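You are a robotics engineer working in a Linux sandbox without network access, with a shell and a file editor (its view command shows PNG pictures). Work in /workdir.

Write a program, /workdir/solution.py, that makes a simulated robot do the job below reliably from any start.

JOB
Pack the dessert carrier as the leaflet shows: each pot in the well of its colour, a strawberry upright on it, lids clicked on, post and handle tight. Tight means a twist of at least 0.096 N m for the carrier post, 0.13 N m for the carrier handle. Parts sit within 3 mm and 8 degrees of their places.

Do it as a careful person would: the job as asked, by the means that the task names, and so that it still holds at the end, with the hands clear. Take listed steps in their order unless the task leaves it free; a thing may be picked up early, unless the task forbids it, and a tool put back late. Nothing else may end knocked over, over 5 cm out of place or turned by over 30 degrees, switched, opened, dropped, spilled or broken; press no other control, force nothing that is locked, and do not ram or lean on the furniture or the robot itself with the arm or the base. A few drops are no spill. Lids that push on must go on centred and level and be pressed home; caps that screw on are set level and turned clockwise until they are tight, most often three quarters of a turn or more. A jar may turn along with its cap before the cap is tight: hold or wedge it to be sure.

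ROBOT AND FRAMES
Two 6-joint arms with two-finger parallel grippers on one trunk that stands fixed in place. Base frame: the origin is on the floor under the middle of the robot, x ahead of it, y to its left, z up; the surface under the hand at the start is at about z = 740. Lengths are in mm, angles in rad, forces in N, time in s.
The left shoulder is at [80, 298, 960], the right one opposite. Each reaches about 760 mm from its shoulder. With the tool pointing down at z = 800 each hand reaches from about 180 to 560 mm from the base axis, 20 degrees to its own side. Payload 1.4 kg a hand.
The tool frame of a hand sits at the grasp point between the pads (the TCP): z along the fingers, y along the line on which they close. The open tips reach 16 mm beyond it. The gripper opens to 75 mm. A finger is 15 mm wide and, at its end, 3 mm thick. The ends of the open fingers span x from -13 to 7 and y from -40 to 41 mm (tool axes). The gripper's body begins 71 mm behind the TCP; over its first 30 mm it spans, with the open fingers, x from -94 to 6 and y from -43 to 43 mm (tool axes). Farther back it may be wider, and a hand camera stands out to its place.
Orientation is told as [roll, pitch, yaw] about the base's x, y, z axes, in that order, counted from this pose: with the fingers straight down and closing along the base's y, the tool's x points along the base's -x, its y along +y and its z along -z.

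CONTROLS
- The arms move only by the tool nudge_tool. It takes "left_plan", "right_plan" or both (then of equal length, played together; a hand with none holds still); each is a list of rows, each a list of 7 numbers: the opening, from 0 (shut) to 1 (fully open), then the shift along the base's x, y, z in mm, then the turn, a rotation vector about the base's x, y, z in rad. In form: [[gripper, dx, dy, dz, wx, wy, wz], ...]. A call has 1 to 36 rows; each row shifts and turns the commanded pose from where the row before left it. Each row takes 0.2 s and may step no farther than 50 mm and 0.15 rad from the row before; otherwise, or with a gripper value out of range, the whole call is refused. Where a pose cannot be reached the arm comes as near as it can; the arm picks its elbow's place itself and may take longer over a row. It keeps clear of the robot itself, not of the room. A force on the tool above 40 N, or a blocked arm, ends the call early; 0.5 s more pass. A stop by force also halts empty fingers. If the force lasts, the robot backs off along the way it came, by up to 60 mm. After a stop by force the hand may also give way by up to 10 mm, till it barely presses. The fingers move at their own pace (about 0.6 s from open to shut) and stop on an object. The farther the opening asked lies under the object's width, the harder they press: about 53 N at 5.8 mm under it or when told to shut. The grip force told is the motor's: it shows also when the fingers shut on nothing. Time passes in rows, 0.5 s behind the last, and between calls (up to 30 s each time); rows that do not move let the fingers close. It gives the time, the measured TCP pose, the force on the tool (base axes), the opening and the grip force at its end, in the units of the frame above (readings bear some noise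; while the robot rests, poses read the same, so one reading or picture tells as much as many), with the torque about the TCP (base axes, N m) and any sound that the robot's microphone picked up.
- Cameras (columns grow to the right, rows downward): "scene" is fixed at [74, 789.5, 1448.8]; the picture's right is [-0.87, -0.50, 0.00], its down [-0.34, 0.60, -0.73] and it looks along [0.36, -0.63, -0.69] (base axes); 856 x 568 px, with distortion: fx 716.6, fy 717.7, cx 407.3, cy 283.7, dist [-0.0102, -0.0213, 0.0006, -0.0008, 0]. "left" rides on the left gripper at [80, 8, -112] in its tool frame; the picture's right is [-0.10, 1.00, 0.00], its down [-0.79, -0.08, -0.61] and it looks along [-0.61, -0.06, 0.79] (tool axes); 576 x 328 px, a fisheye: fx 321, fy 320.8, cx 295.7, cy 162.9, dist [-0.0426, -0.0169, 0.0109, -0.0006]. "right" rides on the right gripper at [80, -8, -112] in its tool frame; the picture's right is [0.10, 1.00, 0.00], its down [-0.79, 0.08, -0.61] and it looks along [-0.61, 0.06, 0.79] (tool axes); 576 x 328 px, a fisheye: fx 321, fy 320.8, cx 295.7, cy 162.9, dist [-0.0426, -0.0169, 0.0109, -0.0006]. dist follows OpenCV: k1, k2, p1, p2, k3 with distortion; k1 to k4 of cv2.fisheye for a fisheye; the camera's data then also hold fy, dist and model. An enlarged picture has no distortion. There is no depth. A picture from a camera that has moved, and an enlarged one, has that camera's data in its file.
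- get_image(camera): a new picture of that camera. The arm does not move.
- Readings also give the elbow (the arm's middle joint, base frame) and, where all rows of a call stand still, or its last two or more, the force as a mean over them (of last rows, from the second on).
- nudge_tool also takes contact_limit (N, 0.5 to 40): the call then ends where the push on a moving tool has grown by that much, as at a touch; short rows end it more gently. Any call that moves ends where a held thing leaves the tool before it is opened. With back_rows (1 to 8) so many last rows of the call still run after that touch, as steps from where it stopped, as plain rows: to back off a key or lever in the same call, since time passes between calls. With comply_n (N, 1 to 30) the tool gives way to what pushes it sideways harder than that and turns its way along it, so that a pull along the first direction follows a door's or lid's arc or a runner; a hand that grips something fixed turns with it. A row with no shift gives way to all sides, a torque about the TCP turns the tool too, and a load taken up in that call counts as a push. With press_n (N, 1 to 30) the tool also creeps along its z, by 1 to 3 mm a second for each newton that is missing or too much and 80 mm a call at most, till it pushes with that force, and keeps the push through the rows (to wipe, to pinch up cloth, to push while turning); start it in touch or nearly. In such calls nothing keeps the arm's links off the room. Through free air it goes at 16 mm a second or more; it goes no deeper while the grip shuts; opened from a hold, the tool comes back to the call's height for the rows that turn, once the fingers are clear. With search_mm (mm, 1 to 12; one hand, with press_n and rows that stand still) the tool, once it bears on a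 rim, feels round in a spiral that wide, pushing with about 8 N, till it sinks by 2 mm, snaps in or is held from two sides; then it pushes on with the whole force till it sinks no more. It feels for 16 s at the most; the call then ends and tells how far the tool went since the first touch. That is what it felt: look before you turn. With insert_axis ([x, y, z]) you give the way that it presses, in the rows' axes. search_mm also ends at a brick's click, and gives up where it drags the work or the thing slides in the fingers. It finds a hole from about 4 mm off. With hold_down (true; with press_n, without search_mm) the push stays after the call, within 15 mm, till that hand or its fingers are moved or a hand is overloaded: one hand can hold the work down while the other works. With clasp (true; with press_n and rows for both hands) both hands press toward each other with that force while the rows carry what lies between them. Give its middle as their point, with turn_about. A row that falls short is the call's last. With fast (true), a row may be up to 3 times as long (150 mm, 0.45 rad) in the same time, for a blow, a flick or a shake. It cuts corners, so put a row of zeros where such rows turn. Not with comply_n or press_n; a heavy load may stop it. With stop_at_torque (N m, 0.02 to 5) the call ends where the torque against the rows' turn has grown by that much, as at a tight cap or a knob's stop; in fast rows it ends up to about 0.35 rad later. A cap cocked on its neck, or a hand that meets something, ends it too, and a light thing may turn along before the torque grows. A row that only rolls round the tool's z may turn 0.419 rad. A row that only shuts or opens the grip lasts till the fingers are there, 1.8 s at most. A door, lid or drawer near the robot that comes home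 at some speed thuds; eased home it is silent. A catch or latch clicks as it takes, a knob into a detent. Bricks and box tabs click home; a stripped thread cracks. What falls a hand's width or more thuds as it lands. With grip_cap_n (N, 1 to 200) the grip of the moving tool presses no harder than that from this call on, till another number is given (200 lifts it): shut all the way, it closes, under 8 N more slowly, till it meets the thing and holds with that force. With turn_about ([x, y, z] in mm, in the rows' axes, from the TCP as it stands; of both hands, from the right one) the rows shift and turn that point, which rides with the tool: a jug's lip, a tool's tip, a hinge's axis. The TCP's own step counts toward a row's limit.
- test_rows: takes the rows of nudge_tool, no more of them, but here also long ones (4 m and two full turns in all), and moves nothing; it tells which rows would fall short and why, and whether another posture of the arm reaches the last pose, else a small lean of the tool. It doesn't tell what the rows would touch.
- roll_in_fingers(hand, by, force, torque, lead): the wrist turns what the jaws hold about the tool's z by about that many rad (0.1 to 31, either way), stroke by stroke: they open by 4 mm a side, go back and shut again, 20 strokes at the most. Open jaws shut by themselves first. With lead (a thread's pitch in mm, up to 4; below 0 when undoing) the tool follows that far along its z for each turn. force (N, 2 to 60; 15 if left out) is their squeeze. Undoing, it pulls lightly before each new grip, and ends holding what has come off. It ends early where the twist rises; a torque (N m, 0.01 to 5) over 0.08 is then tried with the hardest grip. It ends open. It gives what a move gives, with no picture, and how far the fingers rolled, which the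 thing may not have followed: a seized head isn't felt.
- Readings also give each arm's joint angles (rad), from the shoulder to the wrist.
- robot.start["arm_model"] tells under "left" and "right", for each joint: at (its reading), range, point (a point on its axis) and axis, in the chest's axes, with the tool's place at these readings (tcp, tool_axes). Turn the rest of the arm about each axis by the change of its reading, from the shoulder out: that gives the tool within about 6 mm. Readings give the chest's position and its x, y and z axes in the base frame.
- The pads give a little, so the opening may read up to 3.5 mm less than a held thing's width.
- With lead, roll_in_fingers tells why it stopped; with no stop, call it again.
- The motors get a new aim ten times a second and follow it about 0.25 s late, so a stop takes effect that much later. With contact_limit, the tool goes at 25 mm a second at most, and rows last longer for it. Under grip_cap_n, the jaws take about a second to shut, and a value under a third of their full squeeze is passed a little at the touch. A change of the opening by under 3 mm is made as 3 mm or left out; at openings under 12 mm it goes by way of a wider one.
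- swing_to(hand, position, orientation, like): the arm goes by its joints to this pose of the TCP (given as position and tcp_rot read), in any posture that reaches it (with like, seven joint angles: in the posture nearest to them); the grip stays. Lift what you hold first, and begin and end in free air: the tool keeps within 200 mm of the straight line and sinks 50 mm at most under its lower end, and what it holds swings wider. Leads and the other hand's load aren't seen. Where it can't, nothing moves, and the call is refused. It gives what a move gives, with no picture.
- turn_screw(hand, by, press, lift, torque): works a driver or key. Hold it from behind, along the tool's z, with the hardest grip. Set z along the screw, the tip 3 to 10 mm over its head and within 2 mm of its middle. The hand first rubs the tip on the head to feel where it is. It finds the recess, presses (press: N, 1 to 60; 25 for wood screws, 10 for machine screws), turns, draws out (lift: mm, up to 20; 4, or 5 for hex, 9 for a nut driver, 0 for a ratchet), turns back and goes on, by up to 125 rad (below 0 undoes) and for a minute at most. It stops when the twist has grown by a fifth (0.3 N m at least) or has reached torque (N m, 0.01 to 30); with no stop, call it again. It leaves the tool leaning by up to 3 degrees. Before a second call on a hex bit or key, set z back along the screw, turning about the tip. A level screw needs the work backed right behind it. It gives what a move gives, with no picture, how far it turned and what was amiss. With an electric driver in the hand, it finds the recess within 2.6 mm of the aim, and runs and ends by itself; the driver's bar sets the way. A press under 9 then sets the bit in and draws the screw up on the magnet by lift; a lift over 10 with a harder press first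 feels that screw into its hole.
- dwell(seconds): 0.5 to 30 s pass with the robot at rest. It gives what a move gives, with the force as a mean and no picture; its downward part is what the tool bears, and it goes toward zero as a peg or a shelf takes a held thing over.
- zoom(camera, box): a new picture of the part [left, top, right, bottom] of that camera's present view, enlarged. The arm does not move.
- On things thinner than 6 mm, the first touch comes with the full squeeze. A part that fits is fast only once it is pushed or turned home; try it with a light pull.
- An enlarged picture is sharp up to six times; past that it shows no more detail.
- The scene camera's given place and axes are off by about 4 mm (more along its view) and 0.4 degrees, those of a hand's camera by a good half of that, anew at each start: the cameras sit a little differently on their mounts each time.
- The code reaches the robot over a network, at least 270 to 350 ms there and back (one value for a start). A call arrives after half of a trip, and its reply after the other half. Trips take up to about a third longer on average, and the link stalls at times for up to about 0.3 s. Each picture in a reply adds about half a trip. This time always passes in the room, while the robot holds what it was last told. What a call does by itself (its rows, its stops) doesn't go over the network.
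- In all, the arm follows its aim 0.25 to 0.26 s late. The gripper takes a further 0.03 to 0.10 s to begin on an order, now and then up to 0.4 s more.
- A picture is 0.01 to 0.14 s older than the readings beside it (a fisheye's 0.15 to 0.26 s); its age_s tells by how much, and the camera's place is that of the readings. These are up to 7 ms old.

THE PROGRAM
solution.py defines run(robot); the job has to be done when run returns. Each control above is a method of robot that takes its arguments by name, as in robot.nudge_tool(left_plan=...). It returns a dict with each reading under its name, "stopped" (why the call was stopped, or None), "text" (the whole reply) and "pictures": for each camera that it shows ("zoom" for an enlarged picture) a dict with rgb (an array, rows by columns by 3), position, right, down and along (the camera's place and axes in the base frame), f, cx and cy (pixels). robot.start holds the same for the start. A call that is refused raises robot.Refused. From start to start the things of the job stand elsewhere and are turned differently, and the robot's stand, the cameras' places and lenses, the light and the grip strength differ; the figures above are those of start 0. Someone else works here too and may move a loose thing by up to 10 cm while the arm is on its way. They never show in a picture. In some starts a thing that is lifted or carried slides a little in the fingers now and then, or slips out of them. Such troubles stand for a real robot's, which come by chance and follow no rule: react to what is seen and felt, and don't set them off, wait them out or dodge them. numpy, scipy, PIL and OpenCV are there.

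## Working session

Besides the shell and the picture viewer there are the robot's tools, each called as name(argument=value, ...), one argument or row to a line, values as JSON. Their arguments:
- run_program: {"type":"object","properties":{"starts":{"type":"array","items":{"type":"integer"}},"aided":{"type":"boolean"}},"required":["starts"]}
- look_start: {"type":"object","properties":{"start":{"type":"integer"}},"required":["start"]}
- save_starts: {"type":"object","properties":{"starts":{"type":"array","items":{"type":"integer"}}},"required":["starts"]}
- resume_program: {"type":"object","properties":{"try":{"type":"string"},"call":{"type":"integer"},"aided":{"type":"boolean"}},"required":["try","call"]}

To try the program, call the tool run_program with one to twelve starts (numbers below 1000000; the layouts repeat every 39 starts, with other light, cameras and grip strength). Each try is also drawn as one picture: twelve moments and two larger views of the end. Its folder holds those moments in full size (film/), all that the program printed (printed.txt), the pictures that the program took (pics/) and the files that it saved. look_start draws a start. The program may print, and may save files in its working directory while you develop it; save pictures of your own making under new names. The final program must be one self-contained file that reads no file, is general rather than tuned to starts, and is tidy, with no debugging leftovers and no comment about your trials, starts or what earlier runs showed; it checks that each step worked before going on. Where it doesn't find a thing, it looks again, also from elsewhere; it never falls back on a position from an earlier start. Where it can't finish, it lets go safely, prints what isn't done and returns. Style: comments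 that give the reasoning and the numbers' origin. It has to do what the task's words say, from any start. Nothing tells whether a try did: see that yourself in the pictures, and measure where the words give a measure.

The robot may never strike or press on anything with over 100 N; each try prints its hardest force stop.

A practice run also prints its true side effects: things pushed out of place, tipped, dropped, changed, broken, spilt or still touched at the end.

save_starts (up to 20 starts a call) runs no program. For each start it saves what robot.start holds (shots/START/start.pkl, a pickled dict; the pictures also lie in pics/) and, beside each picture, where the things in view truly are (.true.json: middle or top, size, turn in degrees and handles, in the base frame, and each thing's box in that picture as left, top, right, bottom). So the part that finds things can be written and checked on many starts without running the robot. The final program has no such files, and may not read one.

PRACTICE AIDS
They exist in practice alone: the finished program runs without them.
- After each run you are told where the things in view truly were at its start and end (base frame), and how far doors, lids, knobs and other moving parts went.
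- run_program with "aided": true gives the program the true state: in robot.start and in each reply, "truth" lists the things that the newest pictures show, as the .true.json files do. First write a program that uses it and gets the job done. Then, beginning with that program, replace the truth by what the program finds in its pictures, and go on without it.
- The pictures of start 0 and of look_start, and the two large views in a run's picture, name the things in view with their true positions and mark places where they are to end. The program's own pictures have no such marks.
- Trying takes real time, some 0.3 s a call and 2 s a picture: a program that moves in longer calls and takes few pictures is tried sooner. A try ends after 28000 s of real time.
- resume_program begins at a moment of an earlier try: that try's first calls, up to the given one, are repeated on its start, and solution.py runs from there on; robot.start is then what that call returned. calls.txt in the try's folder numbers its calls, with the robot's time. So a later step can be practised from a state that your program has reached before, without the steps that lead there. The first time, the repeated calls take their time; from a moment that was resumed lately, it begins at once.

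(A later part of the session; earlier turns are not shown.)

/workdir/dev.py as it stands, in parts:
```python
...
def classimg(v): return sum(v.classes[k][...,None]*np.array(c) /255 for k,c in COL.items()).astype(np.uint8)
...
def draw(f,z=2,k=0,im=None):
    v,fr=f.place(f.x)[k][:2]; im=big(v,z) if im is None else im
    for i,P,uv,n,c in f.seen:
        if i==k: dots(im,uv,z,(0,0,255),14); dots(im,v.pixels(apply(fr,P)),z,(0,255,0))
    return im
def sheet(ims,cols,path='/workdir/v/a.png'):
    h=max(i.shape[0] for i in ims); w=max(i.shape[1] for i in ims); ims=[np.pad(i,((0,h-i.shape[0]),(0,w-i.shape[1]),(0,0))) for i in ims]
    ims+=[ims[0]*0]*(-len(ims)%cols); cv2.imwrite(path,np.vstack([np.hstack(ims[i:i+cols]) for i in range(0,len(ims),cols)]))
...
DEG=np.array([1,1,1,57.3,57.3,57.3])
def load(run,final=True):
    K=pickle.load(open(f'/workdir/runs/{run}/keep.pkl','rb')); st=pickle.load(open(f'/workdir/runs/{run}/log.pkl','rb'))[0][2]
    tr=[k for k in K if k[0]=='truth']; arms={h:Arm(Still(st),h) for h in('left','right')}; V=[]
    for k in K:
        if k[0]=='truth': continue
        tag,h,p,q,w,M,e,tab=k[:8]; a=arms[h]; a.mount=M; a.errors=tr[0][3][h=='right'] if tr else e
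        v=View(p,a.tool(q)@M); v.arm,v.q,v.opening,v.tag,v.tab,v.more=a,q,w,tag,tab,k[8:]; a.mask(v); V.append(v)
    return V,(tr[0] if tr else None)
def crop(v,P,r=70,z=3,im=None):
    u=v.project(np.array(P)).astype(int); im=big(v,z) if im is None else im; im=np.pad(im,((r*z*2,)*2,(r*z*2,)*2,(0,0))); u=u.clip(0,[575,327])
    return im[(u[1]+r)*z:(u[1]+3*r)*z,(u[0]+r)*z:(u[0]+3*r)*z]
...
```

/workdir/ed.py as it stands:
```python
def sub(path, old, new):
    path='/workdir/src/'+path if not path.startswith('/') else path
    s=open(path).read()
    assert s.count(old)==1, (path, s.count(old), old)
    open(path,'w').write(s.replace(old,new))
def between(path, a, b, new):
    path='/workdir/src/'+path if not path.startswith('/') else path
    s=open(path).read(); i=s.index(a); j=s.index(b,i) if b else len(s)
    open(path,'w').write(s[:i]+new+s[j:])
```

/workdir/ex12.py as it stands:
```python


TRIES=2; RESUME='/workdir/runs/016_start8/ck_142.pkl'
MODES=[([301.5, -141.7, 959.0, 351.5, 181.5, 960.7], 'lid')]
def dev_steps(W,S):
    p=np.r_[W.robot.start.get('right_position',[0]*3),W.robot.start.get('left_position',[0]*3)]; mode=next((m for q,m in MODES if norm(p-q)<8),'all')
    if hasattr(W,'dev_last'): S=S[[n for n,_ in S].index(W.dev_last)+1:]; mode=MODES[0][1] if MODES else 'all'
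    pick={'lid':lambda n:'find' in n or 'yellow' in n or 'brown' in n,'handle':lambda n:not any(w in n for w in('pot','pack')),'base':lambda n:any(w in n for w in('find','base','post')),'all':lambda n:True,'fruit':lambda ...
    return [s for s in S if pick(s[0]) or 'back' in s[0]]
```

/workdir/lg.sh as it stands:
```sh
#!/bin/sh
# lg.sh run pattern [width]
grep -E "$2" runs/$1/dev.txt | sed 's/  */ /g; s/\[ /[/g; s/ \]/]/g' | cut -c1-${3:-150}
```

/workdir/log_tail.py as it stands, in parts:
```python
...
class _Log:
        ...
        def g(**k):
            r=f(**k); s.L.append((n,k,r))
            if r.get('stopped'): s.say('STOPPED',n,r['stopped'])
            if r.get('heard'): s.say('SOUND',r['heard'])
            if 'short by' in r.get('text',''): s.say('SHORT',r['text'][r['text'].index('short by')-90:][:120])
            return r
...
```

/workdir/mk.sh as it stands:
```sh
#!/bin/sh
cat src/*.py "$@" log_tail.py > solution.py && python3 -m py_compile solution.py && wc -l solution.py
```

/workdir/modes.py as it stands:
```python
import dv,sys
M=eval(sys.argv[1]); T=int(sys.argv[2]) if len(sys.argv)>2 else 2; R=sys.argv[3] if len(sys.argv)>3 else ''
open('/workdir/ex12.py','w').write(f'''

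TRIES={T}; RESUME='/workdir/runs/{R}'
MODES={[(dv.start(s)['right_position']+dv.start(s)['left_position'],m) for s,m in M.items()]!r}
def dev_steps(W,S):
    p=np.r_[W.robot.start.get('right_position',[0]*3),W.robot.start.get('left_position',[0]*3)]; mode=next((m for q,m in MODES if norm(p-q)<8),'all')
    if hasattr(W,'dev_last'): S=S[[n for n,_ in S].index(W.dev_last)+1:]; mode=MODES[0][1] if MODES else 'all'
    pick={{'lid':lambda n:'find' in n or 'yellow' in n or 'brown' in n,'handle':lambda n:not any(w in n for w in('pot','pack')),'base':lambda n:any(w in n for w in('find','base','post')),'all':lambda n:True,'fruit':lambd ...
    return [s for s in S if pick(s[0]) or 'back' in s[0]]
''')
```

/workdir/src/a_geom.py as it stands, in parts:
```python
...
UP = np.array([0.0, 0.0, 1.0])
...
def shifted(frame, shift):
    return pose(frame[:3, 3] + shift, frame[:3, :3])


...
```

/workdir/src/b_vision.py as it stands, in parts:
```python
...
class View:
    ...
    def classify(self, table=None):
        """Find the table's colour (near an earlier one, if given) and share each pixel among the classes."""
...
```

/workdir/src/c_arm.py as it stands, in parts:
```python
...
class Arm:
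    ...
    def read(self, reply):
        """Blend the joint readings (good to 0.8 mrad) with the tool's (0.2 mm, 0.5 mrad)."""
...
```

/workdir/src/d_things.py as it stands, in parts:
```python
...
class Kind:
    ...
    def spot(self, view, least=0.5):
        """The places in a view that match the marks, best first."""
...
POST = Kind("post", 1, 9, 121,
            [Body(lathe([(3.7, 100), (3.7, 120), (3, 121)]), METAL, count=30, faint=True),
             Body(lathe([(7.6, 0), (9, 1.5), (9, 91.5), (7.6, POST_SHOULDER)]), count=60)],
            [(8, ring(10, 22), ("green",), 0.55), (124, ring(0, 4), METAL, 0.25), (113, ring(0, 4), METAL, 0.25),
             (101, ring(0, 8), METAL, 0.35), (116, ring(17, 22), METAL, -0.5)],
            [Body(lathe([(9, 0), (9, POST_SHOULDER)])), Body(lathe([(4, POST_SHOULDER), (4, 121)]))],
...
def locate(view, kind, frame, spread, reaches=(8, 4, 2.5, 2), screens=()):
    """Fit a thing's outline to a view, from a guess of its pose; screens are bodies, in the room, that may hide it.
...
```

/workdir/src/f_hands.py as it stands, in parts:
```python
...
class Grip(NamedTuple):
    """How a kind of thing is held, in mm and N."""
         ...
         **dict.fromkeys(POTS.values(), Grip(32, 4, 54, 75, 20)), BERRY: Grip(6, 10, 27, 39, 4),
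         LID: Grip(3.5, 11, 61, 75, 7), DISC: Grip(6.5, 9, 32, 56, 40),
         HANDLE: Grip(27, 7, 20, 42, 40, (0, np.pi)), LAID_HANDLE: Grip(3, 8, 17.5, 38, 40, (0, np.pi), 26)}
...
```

```bash
cd /workdir && python3 - <<'E'
from ed import *
sub('f_hands.py','LID: Grip(3.5, 11, 61, 75, 7)','LID: Grip(3.5, 11, 61, 75, 4)')
E
python3 modes.py "{}" 3 && ./mk.sh ex12.py && cat ex12.py | head -5 && cat src/b_vision.py
```

```text
2116 solution.py


TRIES=3; RESUME='/workdir/runs/'
MODES=[]
def dev_steps(W,S):
# -------------------------------------------------------------------- colour

# Colours relative to the table top's, which cancels each camera's cast and exposure:
# (log R/G, log B/G, least and greatest log brightness, spread of the first two).
PALETTE = {
    "table": [(0.0, 0.0, -0.55, 0.2, 0.035)],
    "white": [(0.19, -0.15, -0.15, 0.5, 0.04)],
    "black": [(0.18, -0.11, -2.2, -0.75, 0.06)],
    "grey": [(0.15, -0.07, -0.75, -0.35, 0.04)],
    "yellow": [(0.24, -0.72, -0.55, 0.25, 0.06), (0.22, -0.52, -0.35, 0.25, 0.055)],
    "pink": [(0.48, -0.04, -0.4, 0.3, 0.05), (0.60, 0.0, -0.5, 0.1, 0.05), (0.38, -0.04, -0.3, 0.25, 0.04)],
    "purple": [(0.28, 0.18, -0.55, 0.1, 0.06), (0.42, 0.38, -0.8, -0.1, 0.07)],
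    "brown": [(0.36, -0.23, -0.75, -0.2, 0.06), (0.56, -0.36, -1.3, -0.45, 0.07)],
    "red": [(1.2, -0.12, -1.6, -0.6, 0.17)],
    "blue": [(-0.48, 0.29, -0.9, -0.1, 0.09)],
    "wood": [(0.34, -0.48, -0.4, 0.15, 0.04)],
    "green": [(-0.06, -0.29, -0.4, 0.15, 0.045)],
    "floor": [(0.68, -0.38, -0.45, 0.1, 0.06)],
}
FLAVOURS = ("yellow", "pink", "purple", "brown")
DARK = 8.0  # added before taking logarithms, so that the grain in dark pixels stays small


def log_colour(rgb, table):
    level = np.log(rgb + DARK) - np.log(table + DARK)
    return np.stack([level[..., 0] - level[..., 1], level[..., 2] - level[..., 1], level.mean(-1)])


class View:
    """A picture with its lens, its colour classes and the camera's pose (x right, y down, z along)."""

    def __init__(self, picture, frame):
        self.picture, self.frame = picture, frame
        self.rgb = picture["rgb"]
        self.height, self.width = self.rgb.shape[:2]
        self.hidden = np.zeros((self.height, self.width), np.uint8)
        self.classes, self.table = {}, None

    def pixels(self, points):
        """Where points, given in the camera's frame, appear."""
        lens, (x, y, z) = self.picture, np.moveaxis(points, -1, 0)
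        k = lens.get("dist")
        if lens.get("model") == "fisheye":
            radius = np.maximum(np.hypot(x, y), 1e-9)
            angle = np.minimum(np.arctan2(radius, z), 1.5)
            scale = angle * np.polyval([k[3], k[2], k[1], k[0], 1], angle ** 2) / radius
            u, v = x * scale, y * scale
        else:
            u, v = x / np.maximum(z, 1), y / np.maximum(z, 1)
            if k is not None:
                r2 = np.minimum(u * u + v * v, 1.5)
                scale = np.polyval([k[4], k[1], k[0], 1], r2)
                u, v = (u * scale + 2 * k[2] * u * v + k[3] * (r2 + 2 * u * u),
                        v * scale + 2 * k[3] * u * v + k[2] * (r2 + 2 * v * v))
        return np.stack([lens["cx"] + lens["f"] * u, lens["cy"] + lens.get("fy", lens["f"]) * v], -1)

    def project(self, points):
        return self.pixels(apply(inv(self.frame), points))

    def visible(self, uv):
        u, v = np.moveaxis(np.rint(uv).astype(int), -1, 0)
        inside = (u >= 2) & (v >= 2) & (u < self.width - 2) & (v < self.height - 2)
        return inside & (self.hidden[v.clip(0, self.height - 1), u.clip(0, self.width - 1)] == 0)

    def colours(self, uv):
        return np.stack([map_coordinates(self.rgb[..., c], [uv[..., 1], uv[..., 0]], float, 1, "nearest")
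                         for c in range(3)], -1)

    def classify(self, table=None):
        """Find the table's colour (near an earlier one, if given) and share each pixel among the classes."""
        smooth = cv2.GaussianBlur(self.rgb.astype(np.float32), (0, 0), 0.6)
        few = smooth[::3, ::3][self.hidden[::3, ::3] == 0]
        if table is None:  # the table is the commonest colour that is bluer than it is red
            blue = few[(few[:, 2] > 1.06 * few[:, 0]) & (few[:, 2] < 1.8 * few[:, 0]) & (few[:, 1] > few[:, 0])
                       & (few[:, 1] > 60)]
            table = np.median(blue if len(blue) > 50 else few, axis=0)
        for spread in (0.08, 0.05):
            u, v, level = log_colour(few, table)
            same = few[(np.hypot(u, v) < spread) & (abs(level) < 0.5)]
            if len(same) > 400:
                same = same[same[:, 1] >= np.percentile(same[:, 1], 25)]  # without the shadows
                table = np.median(same, axis=0)
        self.table, colour = table, log_colour(smooth, table).astype(np.float32)
        scores = {}
        for name, kinds in PALETTE.items():
            best = np.full(self.hidden.shape, 1e3, np.float32)
            for u, v, low, high, spread in kinds:
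                shades = [(u, v, low, high)]
                for level in np.arange(high, low, -0.1):  # bright shades are clipped in overexposed pictures
                    rgb = (table + DARK) * np.exp(np.array([u, 0, v]) - (u + v) / 3 + level) - DARK
                    if rgb.max() > 255 and (rgb.min() < 215 or name in ("table", "white")):
                        clipped = log_colour(np.minimum(rgb, 255), table)
                        shades.append((*clipped, clipped[2]))
                for a, b, low, high in np.float32(shades):
                    hue = ((colour[0] - a) ** 2 + (colour[1] - b) ** 2) / np.float32(spread ** 2)
                    best = np.minimum(best, hue + 100 * (colour[2] - colour[2].clip(low, high)) ** 2)
            scores[name] = 1 / (1 + best / 4) ** 4
        total = sum(scores.values()) + 1e-4
        self.classes = {name: (255 * score / total).astype(np.uint8) for name, score in scores.items()}
        return self

    def share(self, names, uv):
        """How far the colour at some pixels is one of the named ones, from 0 to 1."""
        image, maps = sum(self.classes[name] for name in names), uv.reshape(-1, *uv.shape[-2:]).astype(np.float32)
        return cv2.remap(image, maps, None, cv2.INTER_LINEAR).reshape(uv.shape[:-1]) / np.float32(255)


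# ------------------------------------------------------------------ outlines

RING = np.linspace(0, 2 * np.pi, 72, endpoint=False)


def lathe(profile, at=(0, 0, 0)):
    """Points on the circles (radius, height) of a turned shape."""
    return np.vstack([np.c_[r * np.cos(RING), r * np.sin(RING), np.full(len(RING), z)] for r, z in profile]) + at


def rounded_box(half, radius, at):
    arc = np.linspace(0, np.pi / 2, 4)
    corner = np.array([[np.cos(a) * np.cos(b), np.cos(a) * np.sin(b), np.sin(a)] for a in arc for b in arc])
    corner = corner * radius + np.array(half) - radius
    return np.vstack([corner * sign for sign in itertools.product((1, -1), repeat=3)]) + at


def seen_from(eye, points, target):
    """Pinhole picture of points from eye, looking at target; its axes are right-handed like a camera's."""
    along = (target - eye) / norm(target - eye)
    right = np.cross([0.31, 0.9, 0.13], along)
    right /= norm(right)
    rays = points - eye
    flat = np.c_[rays @ right, rays @ np.cross(along, right)]
    return (1000 * flat / np.maximum(rays @ along, 1)[:, None]).astype(np.float32)


def within(polygon, points, margin=0.0):
    """Which points lie inside a convex polygon, or less than margin outside it."""
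    hull = cv2.convexHull(polygon)[:, 0]
    edge = np.roll(hull, -1, axis=0) - hull
    normal = np.c_[edge[:, 1], -edge[:, 0]] / np.maximum(norm(edge), 1e-9)[:, None]
    return ((points @ normal.T - (hull * normal).sum(1)) < margin).all(1)


class Body:
    """A convex piece of a thing; its silhouette has the colours `inside` on one side, `outside` on the other.

    Where it is `faint`, a mere step in shade counts as an edge too, if less. With no colours
    given, it is a mirror that looks darker than what lies behind it.
    """

    def __init__(self, points, inside=None, outside=None, count=60, faint=False):
        self.points, self.inside, self.outside, self.count, self.faint = points, inside, outside, count, faint

    def outline(self, eye):
        """Points on the silhouette and directions along it (clockwise in the picture)."""
        flat = seen_from(eye, self.points, self.points.mean(0))
        first = cv2.convexHull(flat, returnPoints=False)[:, 0]
        second = np.roll(first, -1)
        length = norm(flat[second] - flat[first])
        ends = np.cumsum(length)
        marks = (np.arange(self.count) + 0.5) * ends[-1] / self.count
        k = np.searchsorted(ends, marks)
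        step = self.points[second[k]] - self.points[first[k]]
        return self.points[second[k]] - step * ((ends[k] - marks) / length[k])[:, None], step

    def covers(self, eye, points, margin=8.0):
        target = self.points.mean(0)
        return within(seen_from(eye, self.points, target), seen_from(eye, points, target), margin)


class Hole(Body):
    """What shows through a stack of circles; `inside` is the colour seen through them."""

    def outline(self, eye):
        circles = self.points.reshape(-1, len(RING), 3)
        flat = seen_from(eye, self.points, self.points.mean(0)).reshape(len(circles), -1, 2)
        points, steps = [], []
        for k, circle in enumerate(circles):
            keep = np.arange(len(RING)) % max(1, len(RING) // self.count) == 0
            for other in set(range(len(circles))) - {k}:
                keep &= within(flat[other], flat[k])
            turn = np.sign(cv2.contourArea(flat[k], oriented=True))
            points.append(circle[keep])
            steps.append(turn * (np.roll(circle, -1, axis=0) - np.roll(circle, 1, axis=0))[keep])
        return np.vstack(points), np.vstack(steps)


def find_edges(view, uv, normal, body, reach):
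    """Along each outward normal: the offset of the step between the body's colours, and how clear it is."""
    pace = 0.5 if reach < 10 else 1.0
    side = int(round(2.0 / pace))
    offsets = np.arange(-reach - 3, reach + 3 + pace / 2, pace)
    line = uv[:, None] + normal[:, None] * offsets[None, :, None]
    along = normal[:, None, ::-1] * [-1, 1]
    lines = np.stack([line - along, line, line + along])
    colours = view.colours(lines).mean(0)
    if body.inside or body.outside:
        inner = view.share(body.inside, lines).mean(0) if body.inside else None
        outer = view.share(body.outside, lines).mean(0) if body.outside else None
        inner, outer = 1 - outer if inner is None else inner, 1 - inner if outer is None else outer
        if body.faint:
            inner, outer = (inner, np.maximum(outer, 0.4)) if body.inside else (np.maximum(inner, 0.4), outer)
        step = np.roll(inner, side, axis=1) * np.roll(outer, -side, axis=1)
    else:
        level = np.log(colours.mean(-1) + DARK)
        step = np.clip(5 * (np.roll(level, -side, axis=1) - np.roll(level, side, axis=1)), 0, 1)
    change = gaussian_filter1d(colours, 0.6 / pace, axis=1, order=1) / pace
    slope = norm(change) / view.table.mean()
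    score = step * np.minimum(slope, 0.08) * np.exp(-0.5 * (offsets / reach) ** 2) * (abs(offsets) <= reach)
    row, k = np.arange(len(uv)), score.argmax(1).clip(3, len(offsets) - 4)
    clear = step[row, k] * (slope[row, k] > 0.02)
    # The edge lies where the colour changes fastest from the one side's to the other's.
    far = (k + 2 * side).clip(0, len(offsets) - 1), (k - 2 * side).clip(0, len(offsets) - 1)
    rate = (change * (colours[row, far[0]] - colours[row, far[1]])[:, None]).sum(-1)
    for _ in range(side + 1):
        k = (k + np.argmax([rate[row, k - 1], rate[row, k], rate[row, k + 1]], axis=0) - 1).clip(1, len(offsets) - 2)
    before, peak, after = rate[row, k - 1], rate[row, k], rate[row, k + 1]
    found = offsets[k] + pace * np.clip(0.5 * (before - after) / np.minimum(before - 2 * peak + after, -1e-6), -1, 1)
    return found, clear * view.visible(uv + normal * found[:, None])


class Fit:
    """Moves a model until its outlines lie on the pictures' edges.

    place(x) lists (view, the thing's pose in the camera's frame, bodies, screens); screens are
    bodies in the thing's frame that hide what lies behind them. x stays near `start` within `spread`.
    """

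    def __init__(self, place, start, spread, reaches=(10, 5, 3, 2), first=None):
        self.place, start, spread = place, np.array(start, float), np.array(spread, float)
        self.x = start.copy() if first is None else np.array(first, float)
        self.support, self.count, self.cover = 0.0, 0, np.diag(spread ** 2)
        for reach in reaches:
            self.measure(reach)
            if sum(len(seen[1]) for seen in self.seen) < 6:
                self.support, self.count = 0.0, 0
                return
            clear = np.concatenate([seen[4] for seen in self.seen])
            for scale in (reach / 2, reach / 4, max(0.5, reach / 6)):
                miss = self.misses(self.x)
                slopes = np.stack([(self.misses(self.x + 1e-3 * d) - miss) * 1e3 for d in np.diag(spread)], 1)
                # Neighbouring edge points err alike, so each counts as if it were good to 1.5 px only.
                weight = clear / (1 + (miss / scale) ** 2) ** 2 / 1.5 ** 2
                normal = slopes.T * weight @ slopes + np.eye(len(spread))
                self.x -= spread * np.linalg.solve(normal, slopes.T @ (weight * miss) + (self.x - start) / spread)
        self.cover = np.linalg.inv(normal) * np.outer(spread, spread)
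        self.count = int((abs(self.misses(self.x)) < 1.3).sum())
        self.support = self.count / max(self.expected, 1)

    def measure(self, reach):
        self.seen, self.expected = [], 0
        for index, (view, frame, bodies, screens) in enumerate(self.place(self.x)):
            eye = inv(frame)[:3, 3]
            for body in bodies:
                points, steps = body.outline(eye)
                if not len(points):
                    continue
                uv = view.pixels(apply(frame, points))
                along = view.pixels(apply(frame, points + 0.01 * steps / norm(steps)[:, None])) - uv
                normal = along[:, ::-1] * [1, -1] / np.maximum(norm(along), 1e-9)[:, None]
                keep = view.visible(uv)
                for screen in screens:
                    if screen is not body:
                        keep &= ~screen.covers(eye, points)
                self.expected += keep.sum()
                if keep.any():
                    points, uv, normal = points[keep], uv[keep], normal[keep]
                    found, clear = find_edges(view, uv, normal, body, reach)
                    good = clear > 0.25
                    self.seen.append((index, points[good], (uv + normal * found[:, None])[good], normal[good],
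                                      clear[good]))

    def misses(self, x):
        placed = self.place(x)
        return np.concatenate([((placed[i][0].pixels(apply(placed[i][1], points)) - uv) * normal).sum(1)
                               for i, points, uv, normal, _ in self.seen])
```

run_program(
  starts=[40,43,46,58,67],
)

```text
start 40: the program ran to its end; ended at 2837 s after 1168 calls; force stops 0; side effects: none; picture: runs/019_start40/film.png
truly, at the start (base frame, mm): carrier base middle [363.0, 88.0, 754.0], turned -88.0 degrees; strawberry fluff pot middle [248.0, 574.0, 770.0], turned -8.0 degrees; small strawberry middle [389.0, 510.0, 755.0], turned -51.0 degrees; lemon fluff pot middle [524.0, 298.0, 770.0], turned 71.0 degrees; small strawberry middle [347.0, 458.0, 755.0], turned 175.0 degrees; chocolate fluff pot middle [410.0, 253.0, 770.0], turned -18.0 degrees; small strawberry middle [350.0, 345.0, 755.0], turned 62.0 degrees; blueberry fluff pot middle [529.0, 105.0, 770.0], turned 41.0 degrees; small strawberry middle [210.0, 177.0, 755.0], turned 49.0 degrees; cool pack middle [462.0, 442.0, 774.0], turned 11.0 degrees; keeper disc middle [497.0, -133.0, 749.0], turned -91.0 degrees; dome lid middle [241.0, -150.0, 759.0], turned -69.0 degrees; dome lid middle [240.0, -378.0, 759.0], turned 10.0 degrees; dome lid middle [356.0, -84.0, 759.0], turned -95.0 degrees; dome lid middle [200.0, 89.0, 759.0], turned -36.0 degrees; carrier post middle [242.0, -278.0, 809.0], turned -94.0 degrees
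truly, at the end (base frame, mm): carrier base middle [363.0, 88.0, 754.0], turned -88.0 degrees; strawberry fluff pot middle [248.0, 574.0, 770.0], turned -8.0 degrees; small strawberry middle [389.0, 510.0, 755.0], turned -51.0 degrees; lemon fluff pot middle [524.0, 298.0, 770.0], turned 71.0 degrees; small strawberry middle [347.0, 458.0, 755.0], turned 175.0 degrees; chocolate fluff pot middle [410.0, 253.0, 770.0], turned -18.0 degrees; small strawberry middle [350.0, 345.0, 755.0], turned 62.0 degrees; blueberry fluff pot middle [529.0, 105.0, 770.0], turned 41.0 degrees; small strawberry middle [210.0, 177.0, 755.0], turned 49.0 degrees; cool pack middle [462.0, 442.0, 774.0], turned 11.0 degrees; keeper disc middle [497.0, -133.0, 749.0], turned -91.0 degrees; dome lid middle [241.0, -150.0, 759.0], turned -69.0 degrees; dome lid middle [240.0, -378.0, 759.0], turned 10.0 degrees; dome lid middle [356.0, -84.0, 759.0], turned -95.0 degrees; dome lid middle [200.0, 89.0, 759.0], turned -36.0 degrees; carrier post middle [242.0, -278.0, 809.0], turned -94.0 degrees
T 401 the post could not be picked up
T 784 the post could not be picked up
T 1167 the post could not be picked up
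Stopped because the post could not be picked up. Not done: put the post on; tighten the post; put the cool pack over the post; put the yellow pot in its well; put the pink pot in its well; put the purple pot in its well; put the brown pot in its well; put a strawberry on the yellow pot; put a strawberry on the pink pot; put a strawberry on the purple pot; put a strawberry on the brown pot; click a lid onto the yellow pot; click a lid onto the pink pot; click a lid onto the purple pot; click a lid onto the brown pot; put the keeper disc on; put the handle on; tighten the handle; draw the hands back.
real 2295 cpu 402 calls 1169

start 43: the program ran to its end; ended at 1501 s after 611 calls; force stops 0; side effects: none; picture: runs/019_start43/film.png
truly, at the start (base frame, mm): carrier base middle [444.0, -79.0, 754.0], turned -90.0 degrees; strawberry fluff pot middle [515.0, 329.0, 770.0], turned 149.0 degrees; small strawberry middle [530.0, 203.0, 755.0], turned 131.0 degrees; lemon fluff pot middle [465.0, 111.0, 770.0], turned -95.0 degrees; small strawberry middle [390.0, 86.0, 755.0], turned -84.0 degrees; chocolate fluff pot middle [573.0, 77.0, 770.0], turned 134.0 degrees; small strawberry middle [437.0, 307.0, 755.0], turned 42.0 degrees; blueberry fluff pot middle [647.0, 340.0, 770.0], turned -160.0 degrees; small strawberry middle [447.0, 174.0, 755.0], turned -17.0 degrees; cool pack middle [735.0, 201.0, 774.0], turned -94.0 degrees; keeper disc middle [584.0, -275.0, 749.0], turned -90.0 degrees; dome lid middle [279.0, 22.0, 759.0], turned -42.0 degrees; dome lid middle [355.0, -522.0, 759.0], turned -14.0 degrees; dome lid middle [289.0, -151.0, 759.0], turned 142.0 degrees; dome lid middle [329.0, -249.0, 759.0], turned -77.0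 degrees; carrier post middle [332.0, -409.0, 808.0], turned -94.0 degrees
truly, at the end (base frame, mm): carrier base middle [444.0, -79.0, 754.0], turned -90.0 degrees; strawberry fluff pot middle [397.0, -31.0, 785.0], turned 98.0 degrees; small strawberry middle [530.0, 203.0, 755.0], turned 131.0 degrees; lemon fluff pot middle [397.0, -125.0, 785.0], turned -106.0 degrees; small strawberry middle [390.0, 86.0, 755.0], turned -84.0 degrees; chocolate fluff pot middle [455.0, 162.0, 767.0], turned 102.0 degrees; small strawberry middle [437.0, 307.0, 755.0], turned 42.0 degrees; blueberry fluff pot middle [492.0, -31.0, 794.0], turned 87.0 degrees; small strawberry middle [441.0, 197.0, 755.0], turned -23.0 degrees; cool pack middle [444.0, -80.0, 789.0], turned -125.0 degrees; keeper disc middle [584.0, -275.0, 749.0], turned -90.0 degrees; dome lid middle [279.0, 22.0, 759.0], turned -42.0 degrees; dome lid middle [355.0, -522.0, 759.0], turned -14.0 degrees; dome lid middle [289.0, -151.0, 759.0], turned 142.0 degrees; dome lid middle [329.0, -249.0, 759.0], turned -77.0 degrees; carrier post middle [444.0, -79.0, 816.0], turned 47.0 degrees
T 226 the carrier base is not where it was
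T 257 the carrier base is not where it was
T 426 the brown pot could not be picked up
T 537 the brown pot could not be picked up
T 610 the brown pot could not be picked up
Stopped because the brown pot could not be picked up. Not done: put the brown pot in its well; put a strawberry on the yellow pot; put a strawberry on the pink pot; put a strawberry on the purple pot; put a strawberry on the brown pot; click a lid onto the yellow pot; click a lid onto the pink pot; click a lid onto the purple pot; click a lid onto the brown pot; put the keeper disc on; put the handle on; tighten the handle; draw the hands back.
real 1178 cpu 157 calls 612

start 46: the program ran to its end; ended at 1373 s after 632 calls; force stops 0; side effects: none; picture: runs/019_start46/film.png
truly, at the start (base frame, mm): carrier base middle [424.0, 50.0, 754.0], turned -90.0 degrees; strawberry fluff pot middle [381.0, 239.0, 770.0], turned -172.0 degrees; small strawberry middle [337.0, 533.0, 755.0], turned 42.0 degrees; lemon fluff pot middle [561.0, 241.0, 770.0], turned 179.0 degrees; small strawberry middle [227.0, 372.0, 755.0], turned -117.0 degrees; chocolate fluff pot middle [425.0, 464.0, 770.0], turned 52.0 degrees; small strawberry middle [581.0, 155.0, 755.0], turned 17.0 degrees; blueberry fluff pot middle [530.0, 373.0, 770.0], turned 58.0 degrees; small strawberry middle [290.0, 172.0, 755.0], turned 81.0 degrees; cool pack middle [397.0, 375.0, 774.0], turned 3.0 degrees; keeper disc middle [534.0, -175.0, 749.0], turned -90.0 degrees; dome lid middle [365.0, -109.0, 759.0], turned -88.0 degrees; dome lid middle [364.0, -189.0, 759.0], turned -3.0 degrees; dome lid middle [262.0, 66.0, 759.0], turned -27.0 degrees; dome lid middle [270.0, -70.0, 759.0], turned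 -167.0 degrees; carrier post middle [355.0, -320.0, 808.0], turned -97.0 degrees
truly, at the end (base frame, mm): carrier base middle [424.0, 50.0, 754.0], turned -90.0 degrees; strawberry fluff pot middle [376.0, 97.0, 785.0], turned 158.0 degrees; small strawberry middle [378.0, 2.0, 822.0], turned 21.0 degrees; lemon fluff pot middle [377.0, 2.0, 785.0], turned -161.0 degrees; chocolate fluff pot middle [471.0, 3.0, 785.0], turned 22.0 degrees; small strawberry middle [469.0, 0.0, 822.0], turned 56.0 degrees; blueberry fluff pot middle [471.0, 97.0, 785.0], turned -82.0 degrees; small strawberry middle [376.0, 97.0, 822.0], turned 92.0 degrees; cool pack middle [423.0, 50.0, 789.0], turned -48.0 degrees; keeper disc middle [423.0, 50.0, 855.0], turned -59.0 degrees; dome lid middle [376.0, 97.0, 826.0], turned -68.0 degrees; dome lid middle [471.0, 3.0, 826.0], turned 77.0 degrees; dome lid middle [377.0, 2.0, 826.0], turned -48.0 degrees; dome lid middle [471.0, 97.0, 826.0], turned 153.0 degrees; carrier post middle [424.0, 50.0, 816.0], turned 15.0 degrees; carrier handle middle [477.0, -357.0, 759.0], turned 28.0 degrees
T 544 the handle could not be picked up
T 588 the handle could not be picked up
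T 632 the handle could not be picked up
Stopped because the handle could not be picked up. Not done: put the handle on; tighten the handle; draw the hands back.
real 1197 cpu 108 calls 633

start 58: the program ran to its end; ended at 1852 s after 892 calls; force stops 0; side effects: none; picture: runs/019_start58/film.png
truly, at the start (base frame, mm): carrier base middle [399.0, 39.0, 754.0], turned -7.0 degrees; strawberry fluff pot middle [352.0, 234.0, 770.0], turned 64.0 degrees; small strawberry middle [249.0, 105.0, 755.0], turned -82.0 degrees; lemon fluff pot middle [452.0, 315.0, 770.0], turned 33.0 degrees; small strawberry middle [190.0, 187.0, 755.0], turned -163.0 degrees; chocolate fluff pot middle [443.0, 198.0, 770.0], turned -98.0 degrees; small strawberry middle [217.0, -28.0, 755.0], turned 152.0 degrees; blueberry fluff pot middle [335.0, 460.0, 770.0], turned 43.0 degrees; small strawberry middle [566.0, 375.0, 755.0], turned -44.0 degrees; cool pack middle [334.0, 341.0, 774.0], turned -178.0 degrees; keeper disc middle [495.0, -170.0, 749.0], turned -90.0 degrees; dome lid middle [236.0, -123.0, 759.0], turned -102.0 degrees; dome lid middle [231.0, -217.0, 759.0], turned 5.0 degrees; dome lid middle [329.0, -127.0, 759.0], turned -90.0 degrees; dome lid middle [333.0, -221.0, 759.0], turned -80.0 degrees; carrier post middle [255.0, -309.0, 808.0], turned -90.0 degrees
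truly, at the end (base frame, mm): carrier base middle [400.0, 39.0, 754.0], turned -7.0 degrees; strawberry fluff pot middle [347.0, -2.0, 785.0], turned 116.0 degrees; small strawberry middle [441.0, -13.0, 822.0], turned -49.0 degrees; lemon fluff pot middle [440.0, -14.0, 785.0], turned 16.0 degrees; blueberry fluff pot middle [359.0, 92.0, 785.0], turned -34.0 degrees; small strawberry middle [349.0, -3.0, 822.0], turned -42.0 degrees; cool pack middle [399.0, 39.0, 789.0], turned 124.0 degrees; keeper disc middle [399.0, 39.0, 855.0], turned -67.0 degrees; dome lid middle [359.0, 92.0, 826.0], turned -99.0 degrees; dome lid middle [440.0, -14.0, 826.0], turned -46.0 degrees; dome lid middle [347.0, -2.0, 826.0], turned -58.0 degrees; carrier handle middle [400.0, 39.0, 886.0], turned -139.0 degrees; fruit slate middle [244.0, 325.0, 743.0], turned -90.0 degrees; drying board middle [325.0, -309.0, 750.0], turned -90.0 degrees
The carrier is packed.
real 1793 cpu 92 calls 893

start 67: the program ran to its end; ended at 1466 s after 685 calls; force stops 0; side effects: fc lid1 on the floor; picture: runs/019_start67/film.png
truly, at the start (base frame, mm): carrier base middle [482.0, 88.0, 754.0], turned -97.0 degrees; strawberry fluff pot middle [496.0, 269.0, 770.0], turned 127.0 degrees; small strawberry middle [455.0, 525.0, 755.0], turned -117.0 degrees; lemon fluff pot middle [312.0, 193.0, 770.0], turned -163.0 degrees; small strawberry middle [723.0, 416.0, 755.0], turned -151.0 degrees; chocolate fluff pot middle [640.0, 316.0, 770.0], turned -163.0 degrees; small strawberry middle [328.0, 55.0, 755.0], turned -127.0 degrees; blueberry fluff pot middle [512.0, 432.0, 770.0], turned 86.0 degrees; small strawberry middle [286.0, 407.0, 761.0], turned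 9.0 degrees; cool pack middle [663.0, 189.0, 774.0], turned -22.0 degrees; keeper disc middle [593.0, -117.0, 749.0], turned -92.0 degrees; dome lid middle [302.0, -45.0, 759.0], turned 52.0 degrees; dome lid middle [432.0, -392.0, 759.0], turned 140.0 degrees; dome lid middle [442.0, -162.0, 759.0], turned -162.0 degrees; dome lid middle [326.0, -166.0, 759.0], turned 179.0 degrees; carrier post middle [344.0, -270.0, 808.0], turned -90.0 degrees
truly, at the end (base frame, mm): carrier base middle [456.0, 53.0, 754.0], turned -97.0 degrees; strawberry fluff pot middle [415.0, 105.0, 785.0], turned 90.0 degrees; small strawberry middle [405.0, 10.0, 822.0], turned -135.0 degrees; lemon fluff pot middle [403.0, 11.0, 785.0], turned -110.0 degrees; small strawberry middle [499.0, 2.0, 822.0], turned -138.0 degrees; chocolate fluff pot middle [496.0, 0.0, 785.0], turned 161.0 degrees; small strawberry middle [510.0, 94.0, 822.0], turned 166.0 degrees; blueberry fluff pot middle [508.0, 93.0, 785.0], turned 69.0 degrees; small strawberry middle [414.0, 105.0, 822.0], turned -88.0 degrees; cool pack middle [456.0, 52.0, 789.0], turned -29.0 degrees; keeper disc middle [593.0, -117.0, 749.0], turned -92.0 degrees; dome lid middle [403.0, 11.0, 826.0], turned 45.0 degrees; dome lid middle [415.0, 105.0, 826.0], turned -157.0 degrees; dome lid middle [508.0, 93.0, 826.0], turned 129.0 degrees; carrier post middle [456.0, 53.0, 816.0], turned 3.0 degrees; carrier handle middle [593.0, -264.0, 751.0], turned 10.0 degrees
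T 520 the right arm was stopped on its way: stopped in row 8 (right hand): the held thing left the tool; the commanded pose is now the measured one
T 603 the right arm was stopped on its way: None
T 685 the right arm was stopped on its way: None
Stopped because the right arm was stopped on its way: None. Not done: click a lid onto the brown pot; put the keeper disc on; put the handle on; tighten the handle; draw the hands back.
real 1279 cpu 119 calls 686
```

```bash
cd /workdir && head -90 runs/019_start40/dev.txt | grep -v -E "travel|cal " | sed 's/  */ /g; s/\[ /[/g; s/ \]/]/g' | cut -c1-260 | head -60
```

```text
48 slab 0.73 113 [-0.4 3.96 3.39 0.02 -0.29 0.61]
48 slab 0.61 92 [3.82 -0.56 0.61 -0.01 -0.05 0.13]
48 world [('yell', 522, 301, 739, 2.5), ('pink', 243, 575, 739, 2.5), ('purp', 528, 104, 739, 2.5), ('stra', 346, 347, 740, 2.5), ('stra', 384, 511, 740, 2.5), ('stra', 341, 459, 740, 2.5), ('brow', 408, 256, 739, 2.5), ('cool', 459, 442, 739, 2.0), ('stra', 7
48 CKPT find the parts None
48 site 0.5 [360.13 88.43] [0. 0.] []
48 CKPT bring the base within reach None
89 plan post [241.08 -270.59 748.45] 1.6 1 0.26 6
92 unspotted 0.36 28
```

View /workdir/runs/019_start40/film.png

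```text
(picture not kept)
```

```bash
cd /workdir && ./lg.sh 019_start40 'plan|unspot|hover|near' 150 | head -30; cat t_v.py; python3 t_v.py 019_start40 "hover post" 0 420
```

```text
89 plan post [241.08 -270.59 748.45] 1.6 1 0.26 6
92 unspotted 0.36 28
133 plan post [239.73 -272.55 748.27] 1.6 1 0.26 6
136 unspotted 0.35 27
177 plan post [240.29 -271.28 748.49] 1.6 1 0.26 6
180 unspotted 0.36 28
221 plan post [240.89 -269.86 748.38] 1.6 1 0.26 6
224 unspotted 0.31 24
265 plan post [240.7 -270.45 748.49] 1.6 1 0.26 6
268 unspotted 0.34 26
309 plan post [242.2 -263.88 747.96] 1.6 1 0.26 5
312 unspotted 0.21 16
353 plan post [240.79 -271.23 748.46] 1.6 1 0.26 6
356 unspotted 0.39 30
397 plan post [239.81 -273.14 748.38] 1.6 1 0.26 6
400 unspotted 0.32 25
472 plan post [239.94 -273.41 748.02] 1.6 1 0.13 5
475 unspotted 0.22 16
516 plan post [241.28 -270.67 748.47] 1.6 1 0.13 5
519 unspotted 0.24 17
560 plan post [242.24 -262.67 748.1] 1.5 1 0.26 5
563 unspotted 0.13 10
604 plan post [242.16 -262.22 748.07] 1.5 1 0.26 5
607 unspotted 0.13 10
648 plan post [241.06 -270.39 748.45] 1.6 1 0.13 5
651 unspotted 0.26 19
692 plan post [242.29 -263.22 748.17] 1.5 1 0.26 5
695 unspotted 0.08 6
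736 plan post [241.84 -262.77 748.16] 1.5 1 0.13 5
739 unspotted 0.14 10
exec(open('dev.py').read())
V,_=load(sys.argv[1]); ims=[]
for v in V:
    n,t=v.tag.split(' ',1)
    if int(sys.argv[3])<=int(n)<=int(sys.argv[4]) and any(t.startswith(w) for w in sys.argv[2].split(',')):
        im=big(v,1); cv2.putText(im,v.tag,(5,18),0,.6,(0,0,255),2); ims.append(im)
sheet(ims[:12],3)
```

View /workdir/v/a.png

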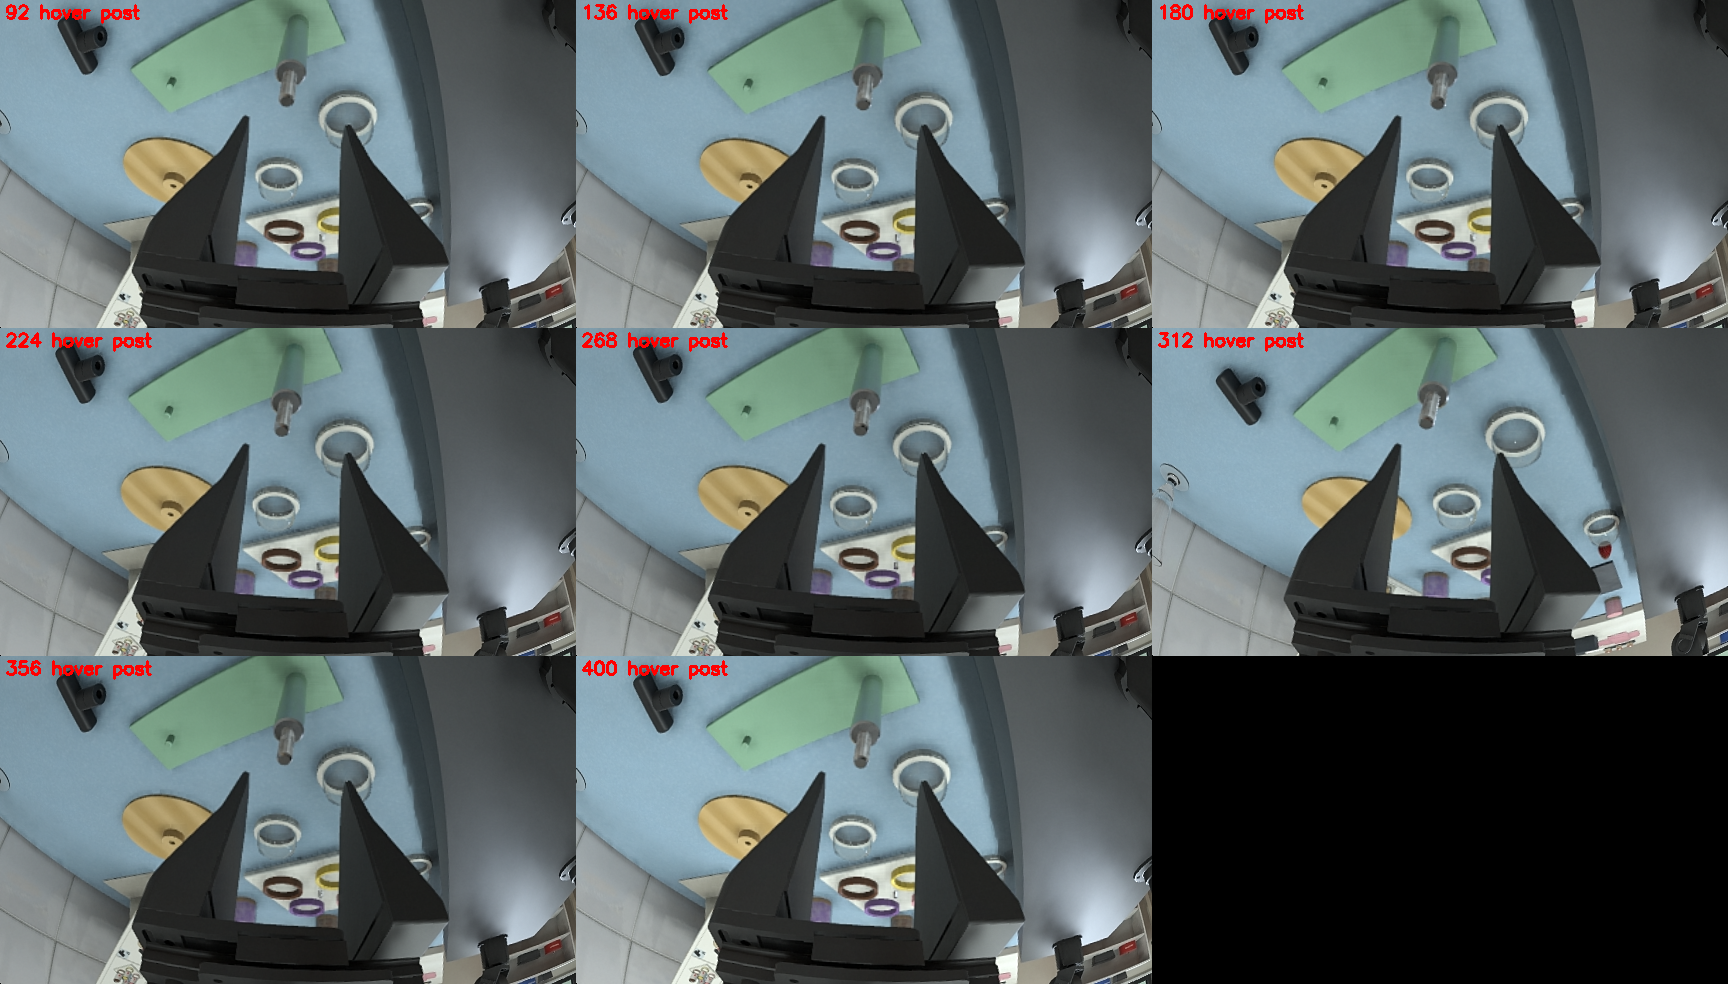

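```bash
cd /workdir && cat dev.py && cat t_det.py && cat t_post2.py | head -40
```

```text
import glob,pickle,time,json,os,sys
exec(''.join(open(f).read() for f in sorted(glob.glob('/workdir/src/*.py'))))
np.set_printoptions(linewidth=200,suppress=True,precision=2)
COL=dict(table=(170,140,110),white=(255,255,255),black=(0,0,0),grey=(110,110,110),yellow=(0,255,255),pink=(200,150,255),purple=(200,0,160),brown=(20,60,120),red=(0,0,255),blue=(255,60,0),wood=(90,170,210),green=(80,200,80),floor=(0,120,255))
def classimg(v): return sum(v.classes[k][...,None]*np.array(c) /255 for k,c in COL.items()).astype(np.uint8)
def big(v,z=2): return cv2.resize(v.picture['rgb'][...,::-1].copy(),None,fx=z,fy=z,interpolation=cv2.INTER_CUBIC)
def dots(im,uv,z,col,r=12):
    for a in uv:
        if np.isfinite(a).all() and abs(a).max()<5000: cv2.circle(im,tuple(int(t) for t in((a+.5)*z-.5)*16),r,col,-1,cv2.LINE_AA,4)
def draw(f,z=2,k=0,im=None):
    v,fr=f.place(f.x)[k][:2]; im=big(v,z) if im is None else im
    for i,P,uv,n,c in f.seen:
        if i==k: dots(im,uv,z,(0,0,255),14); dots(im,v.pixels(apply(fr,P)),z,(0,255,0))
    return im
def sheet(ims,cols,path='/workdir/v/a.png'):
    h=max(i.shape[0] for i in ims); w=max(i.shape[1] for i in ims); ims=[np.pad(i,((0,h-i.shape[0]),(0,w-i.shape[1]),(0,0))) for i in ims]
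    ims+=[ims[0]*0]*(-len(ims)%cols); cv2.imwrite(path,np.vstack([np.hstack(ims[i:i+cols]) for i in range(0,len(ims),cols)]))
class Still:
    class Refused(Exception): pass
    def __init__(s,st): s.start=st
    def get_image(s,camera): return s.start
def start(s): return pickle.load(open(f'/workdir/shots/{s}/start.pkl','rb'))
DEG=np.array([1,1,1,57.3,57.3,57.3])
def load(run,final=True):
    K=pickle.load(open(f'/workdir/runs/{run}/keep.pkl','rb')); st=pickle.load(open(f'/workdir/runs/{run}/log.pkl','rb'))[0][2]
    tr=[k for k in K if k[0]=='truth']; arms={h:Arm(Still(st),h) for h in('left','right')}; V=[]
    for k in K:
        if k[0]=='truth': continue
        tag,h,p,q,w,M,e,tab=k[:8]; a=arms[h]; a.mount=M; a.errors=tr[0][3][h=='right'] if tr else e
        v=View(p,a.tool(q)@M); v.arm,v.q,v.opening,v.tag,v.tab,v.more=a,q,w,tag,tab,k[8:]; a.mask(v); V.append(v)
    return V,(tr[0] if tr else None)
def crop(v,P,r=70,z=3,im=None):
    u=v.project(np.array(P)).astype(int); im=big(v,z) if im is None else im; im=np.pad(im,((r*z*2,)*2,(r*z*2,)*2,(0,0))); u=u.clip(0,[575,327])
    return im[(u[1]+r)*z:(u[1]+3*r)*z,(u[0]+r)*z:(u[0]+3*r)*z]
def tagxy(v): return eval(v.tag[v.tag.index('['):])

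def history(run,name):
    L=pickle.load(open(f'/workdir/runs/{run}/log.pkl','rb')); a=Arm(Still(L[0][2]),name); C=a.forward(a.q); H=[]
    for i,(n,k,r) in enumerate(L):
        if n=='swing_to' and k['hand']==name: C=pose(k['position'],Rotation.from_euler('xyz',k['orientation']).as_matrix()@DOWN_AXES)
        if n=='nudge_tool' and name+'_plan' in k:
            rows=[]
            for row in k[name+'_plan']: C=nudged(C,np.array(row[1:])); rows.append(a.backward(C))
            a.read(r); H.append((i,np.array(rows),a.q.copy(),a.width,a.force,a.torque))
    return a,H
exec(open('dev.py').read()); import dv
K=eval(sys.argv[1]); word=sys.argv[2]; G=[];B=[]
for run in sys.argv[3:]:
    s=int(run.split('start')[1])%39; V,_=load(run); V=[v for v in V if 'survey' in v.tag]
    T=np.array([t['centre'][:2] for t in dv.truth(s) if word in t['name']])
    for v in V:
        v.classify(v.tab)
        for sc,fr in K.spot(v,0.5):
            f=locate(v,K,fr,(6,1.5,.005,.1),(6,4,2.5)); d=norm(f.frame[:2,3]-T).min()
            (G if d<45 else B).append((sc,f.support,f.count,norm(f.frame[:3,3]-v.frame[:3,3]),*f.frame[:2,3]))
G,B=np.array(G),np.array(B); print(len(G),np.percentile(G[:,:4],[2,10,25,50],axis=0)); print(len(B)); print(B[np.argsort(-B[:,1])][:14])
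exec(open('dev.py').read())
ims=[]
for s in(0,3,5,8,12,17,26):
    V,tr=load(f'009_start{s}'); tb=[t for t in tr[1] if t['name']=='carrier base'][0]; off=tr[2][:2,3]-tb['centre'][:2]
    p=[t for t in tr[1] if t['name']=='carrier post'][0]; P=np.r_[p['centre'][:2]+off,815]
    out=[]
    for j,v in enumerate(V):
        if v.arm.name=='left': continue
        v.classify(v.tab)
        for sc,T in POST.spot(v,.55):
            f=locate(v,POST,T,[6,6,2,.005,.005,1e-6],(6,4,2.5)); d=norm(f.frame[:2,3]-P[:2]); out.append(f'{j}:{sc:.2f}/{f.support:.2f}/{f.count}'+(f'({f.frame[0,3]-P[0]:.0f},{f.frame[1,3]-P[1]:.0f})' if d<25 else 'X'))
            if d<25 and 'post' in v.tag: ims.append(crop(v,P,58,2,draw(f)))
    print(s,*out)
sheet(ims,6)
```

```bash
cd /workdir && cat > t_p3.py <<'E'
exec(open('dev.py').read())
V,_=load('019_start40'); ims=[]
for v in V:
    if 'hover post' in v.tag and len(ims)<8 and v.tag.split()[0] in('92','312','563','695'):
        v.classify(v.tab); g=v.more[0]
        f=locate(v,POST,g,(6,1.5,.005,.1)); print(v.tag,g[:3,3],f.support,f.count,f.x*DEG,[(round(s,2),fr[:2,3]) for s,fr in POST.spot(v,.3)])
        P=g[:3,3]+UP*70
        ims+= [crop(v,P,70,3,draw(f,3)),crop(v,P,70,3,cv2.resize(classimg(v),None,fx=3,fy=3,interpolation=0))]
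        for dx in (0,):
          for dy in (-4,-8,-12):
            f=locate(v,POST,shifted(g,[dx,dy,0]),(6,1.5,.005,.1)); print('   ',dy,round(f.support,2),f.frame[:3,3])
sheet(ims,4)
E
python3 t_p3.py
```

```text
92 hover post [ 241.08 -270.59  748.45] 0.36363636363636365 28 [ 1.98  1.12  0.    0.01  0.01 -0.  ] [(1.26, array([ 240., -284.])), (0.89, array([ 228., -256.]))]
    -4 0.33 [ 241.71 -273.75  748.51]
    -8 0.32 [ 240.67 -277.09  748.54]
    -12 0.33 [ 239.09 -282.39  748.42]
312 hover post [ 242.2  -263.88  747.96] 0.21052631578947367 16 [ 0.29 -4.51 -0.13 -0.   -0.   -0.  ] [(1.23, array([ 240., -284.])), (0.75, array([ 368., -272.]))]
    -4 0.2 [ 243.34 -269.66  747.96]
    -8 0.22 [ 244.14 -271.05  748.03]
    -12 0.24 [ 243.43 -274.39  748.07]
563 hover post [ 242.24 -262.67  748.1 ] 0.13333333333333333 10 [-3.01 -0.1  -0.06 -0.   -0.01  0.  ] [(1.16, array([ 240., -284.])), (0.75, array([ 368., -272.]))]
    -4 0.23 [ 243.16 -269.26  748.06]
    -8 0.19 [ 244.07 -270.36  748.14]
    -12 0.2 [ 243.95 -272.09  748.16]
695 hover post [ 242.29 -263.22  748.17] 0.08 6 [-2.67  0.64 -0.03 -0.   -0.    0.  ] [(1.2, array([ 240., -284.])), (0.71, array([ 368., -272.]))]
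    -4 0.23 [ 242.95 -269.35  748.14]
    -8 0.21 [ 244.54 -270.54  748.27]
    -12 0.24 [ 243.1  -273.7   748.21]
```

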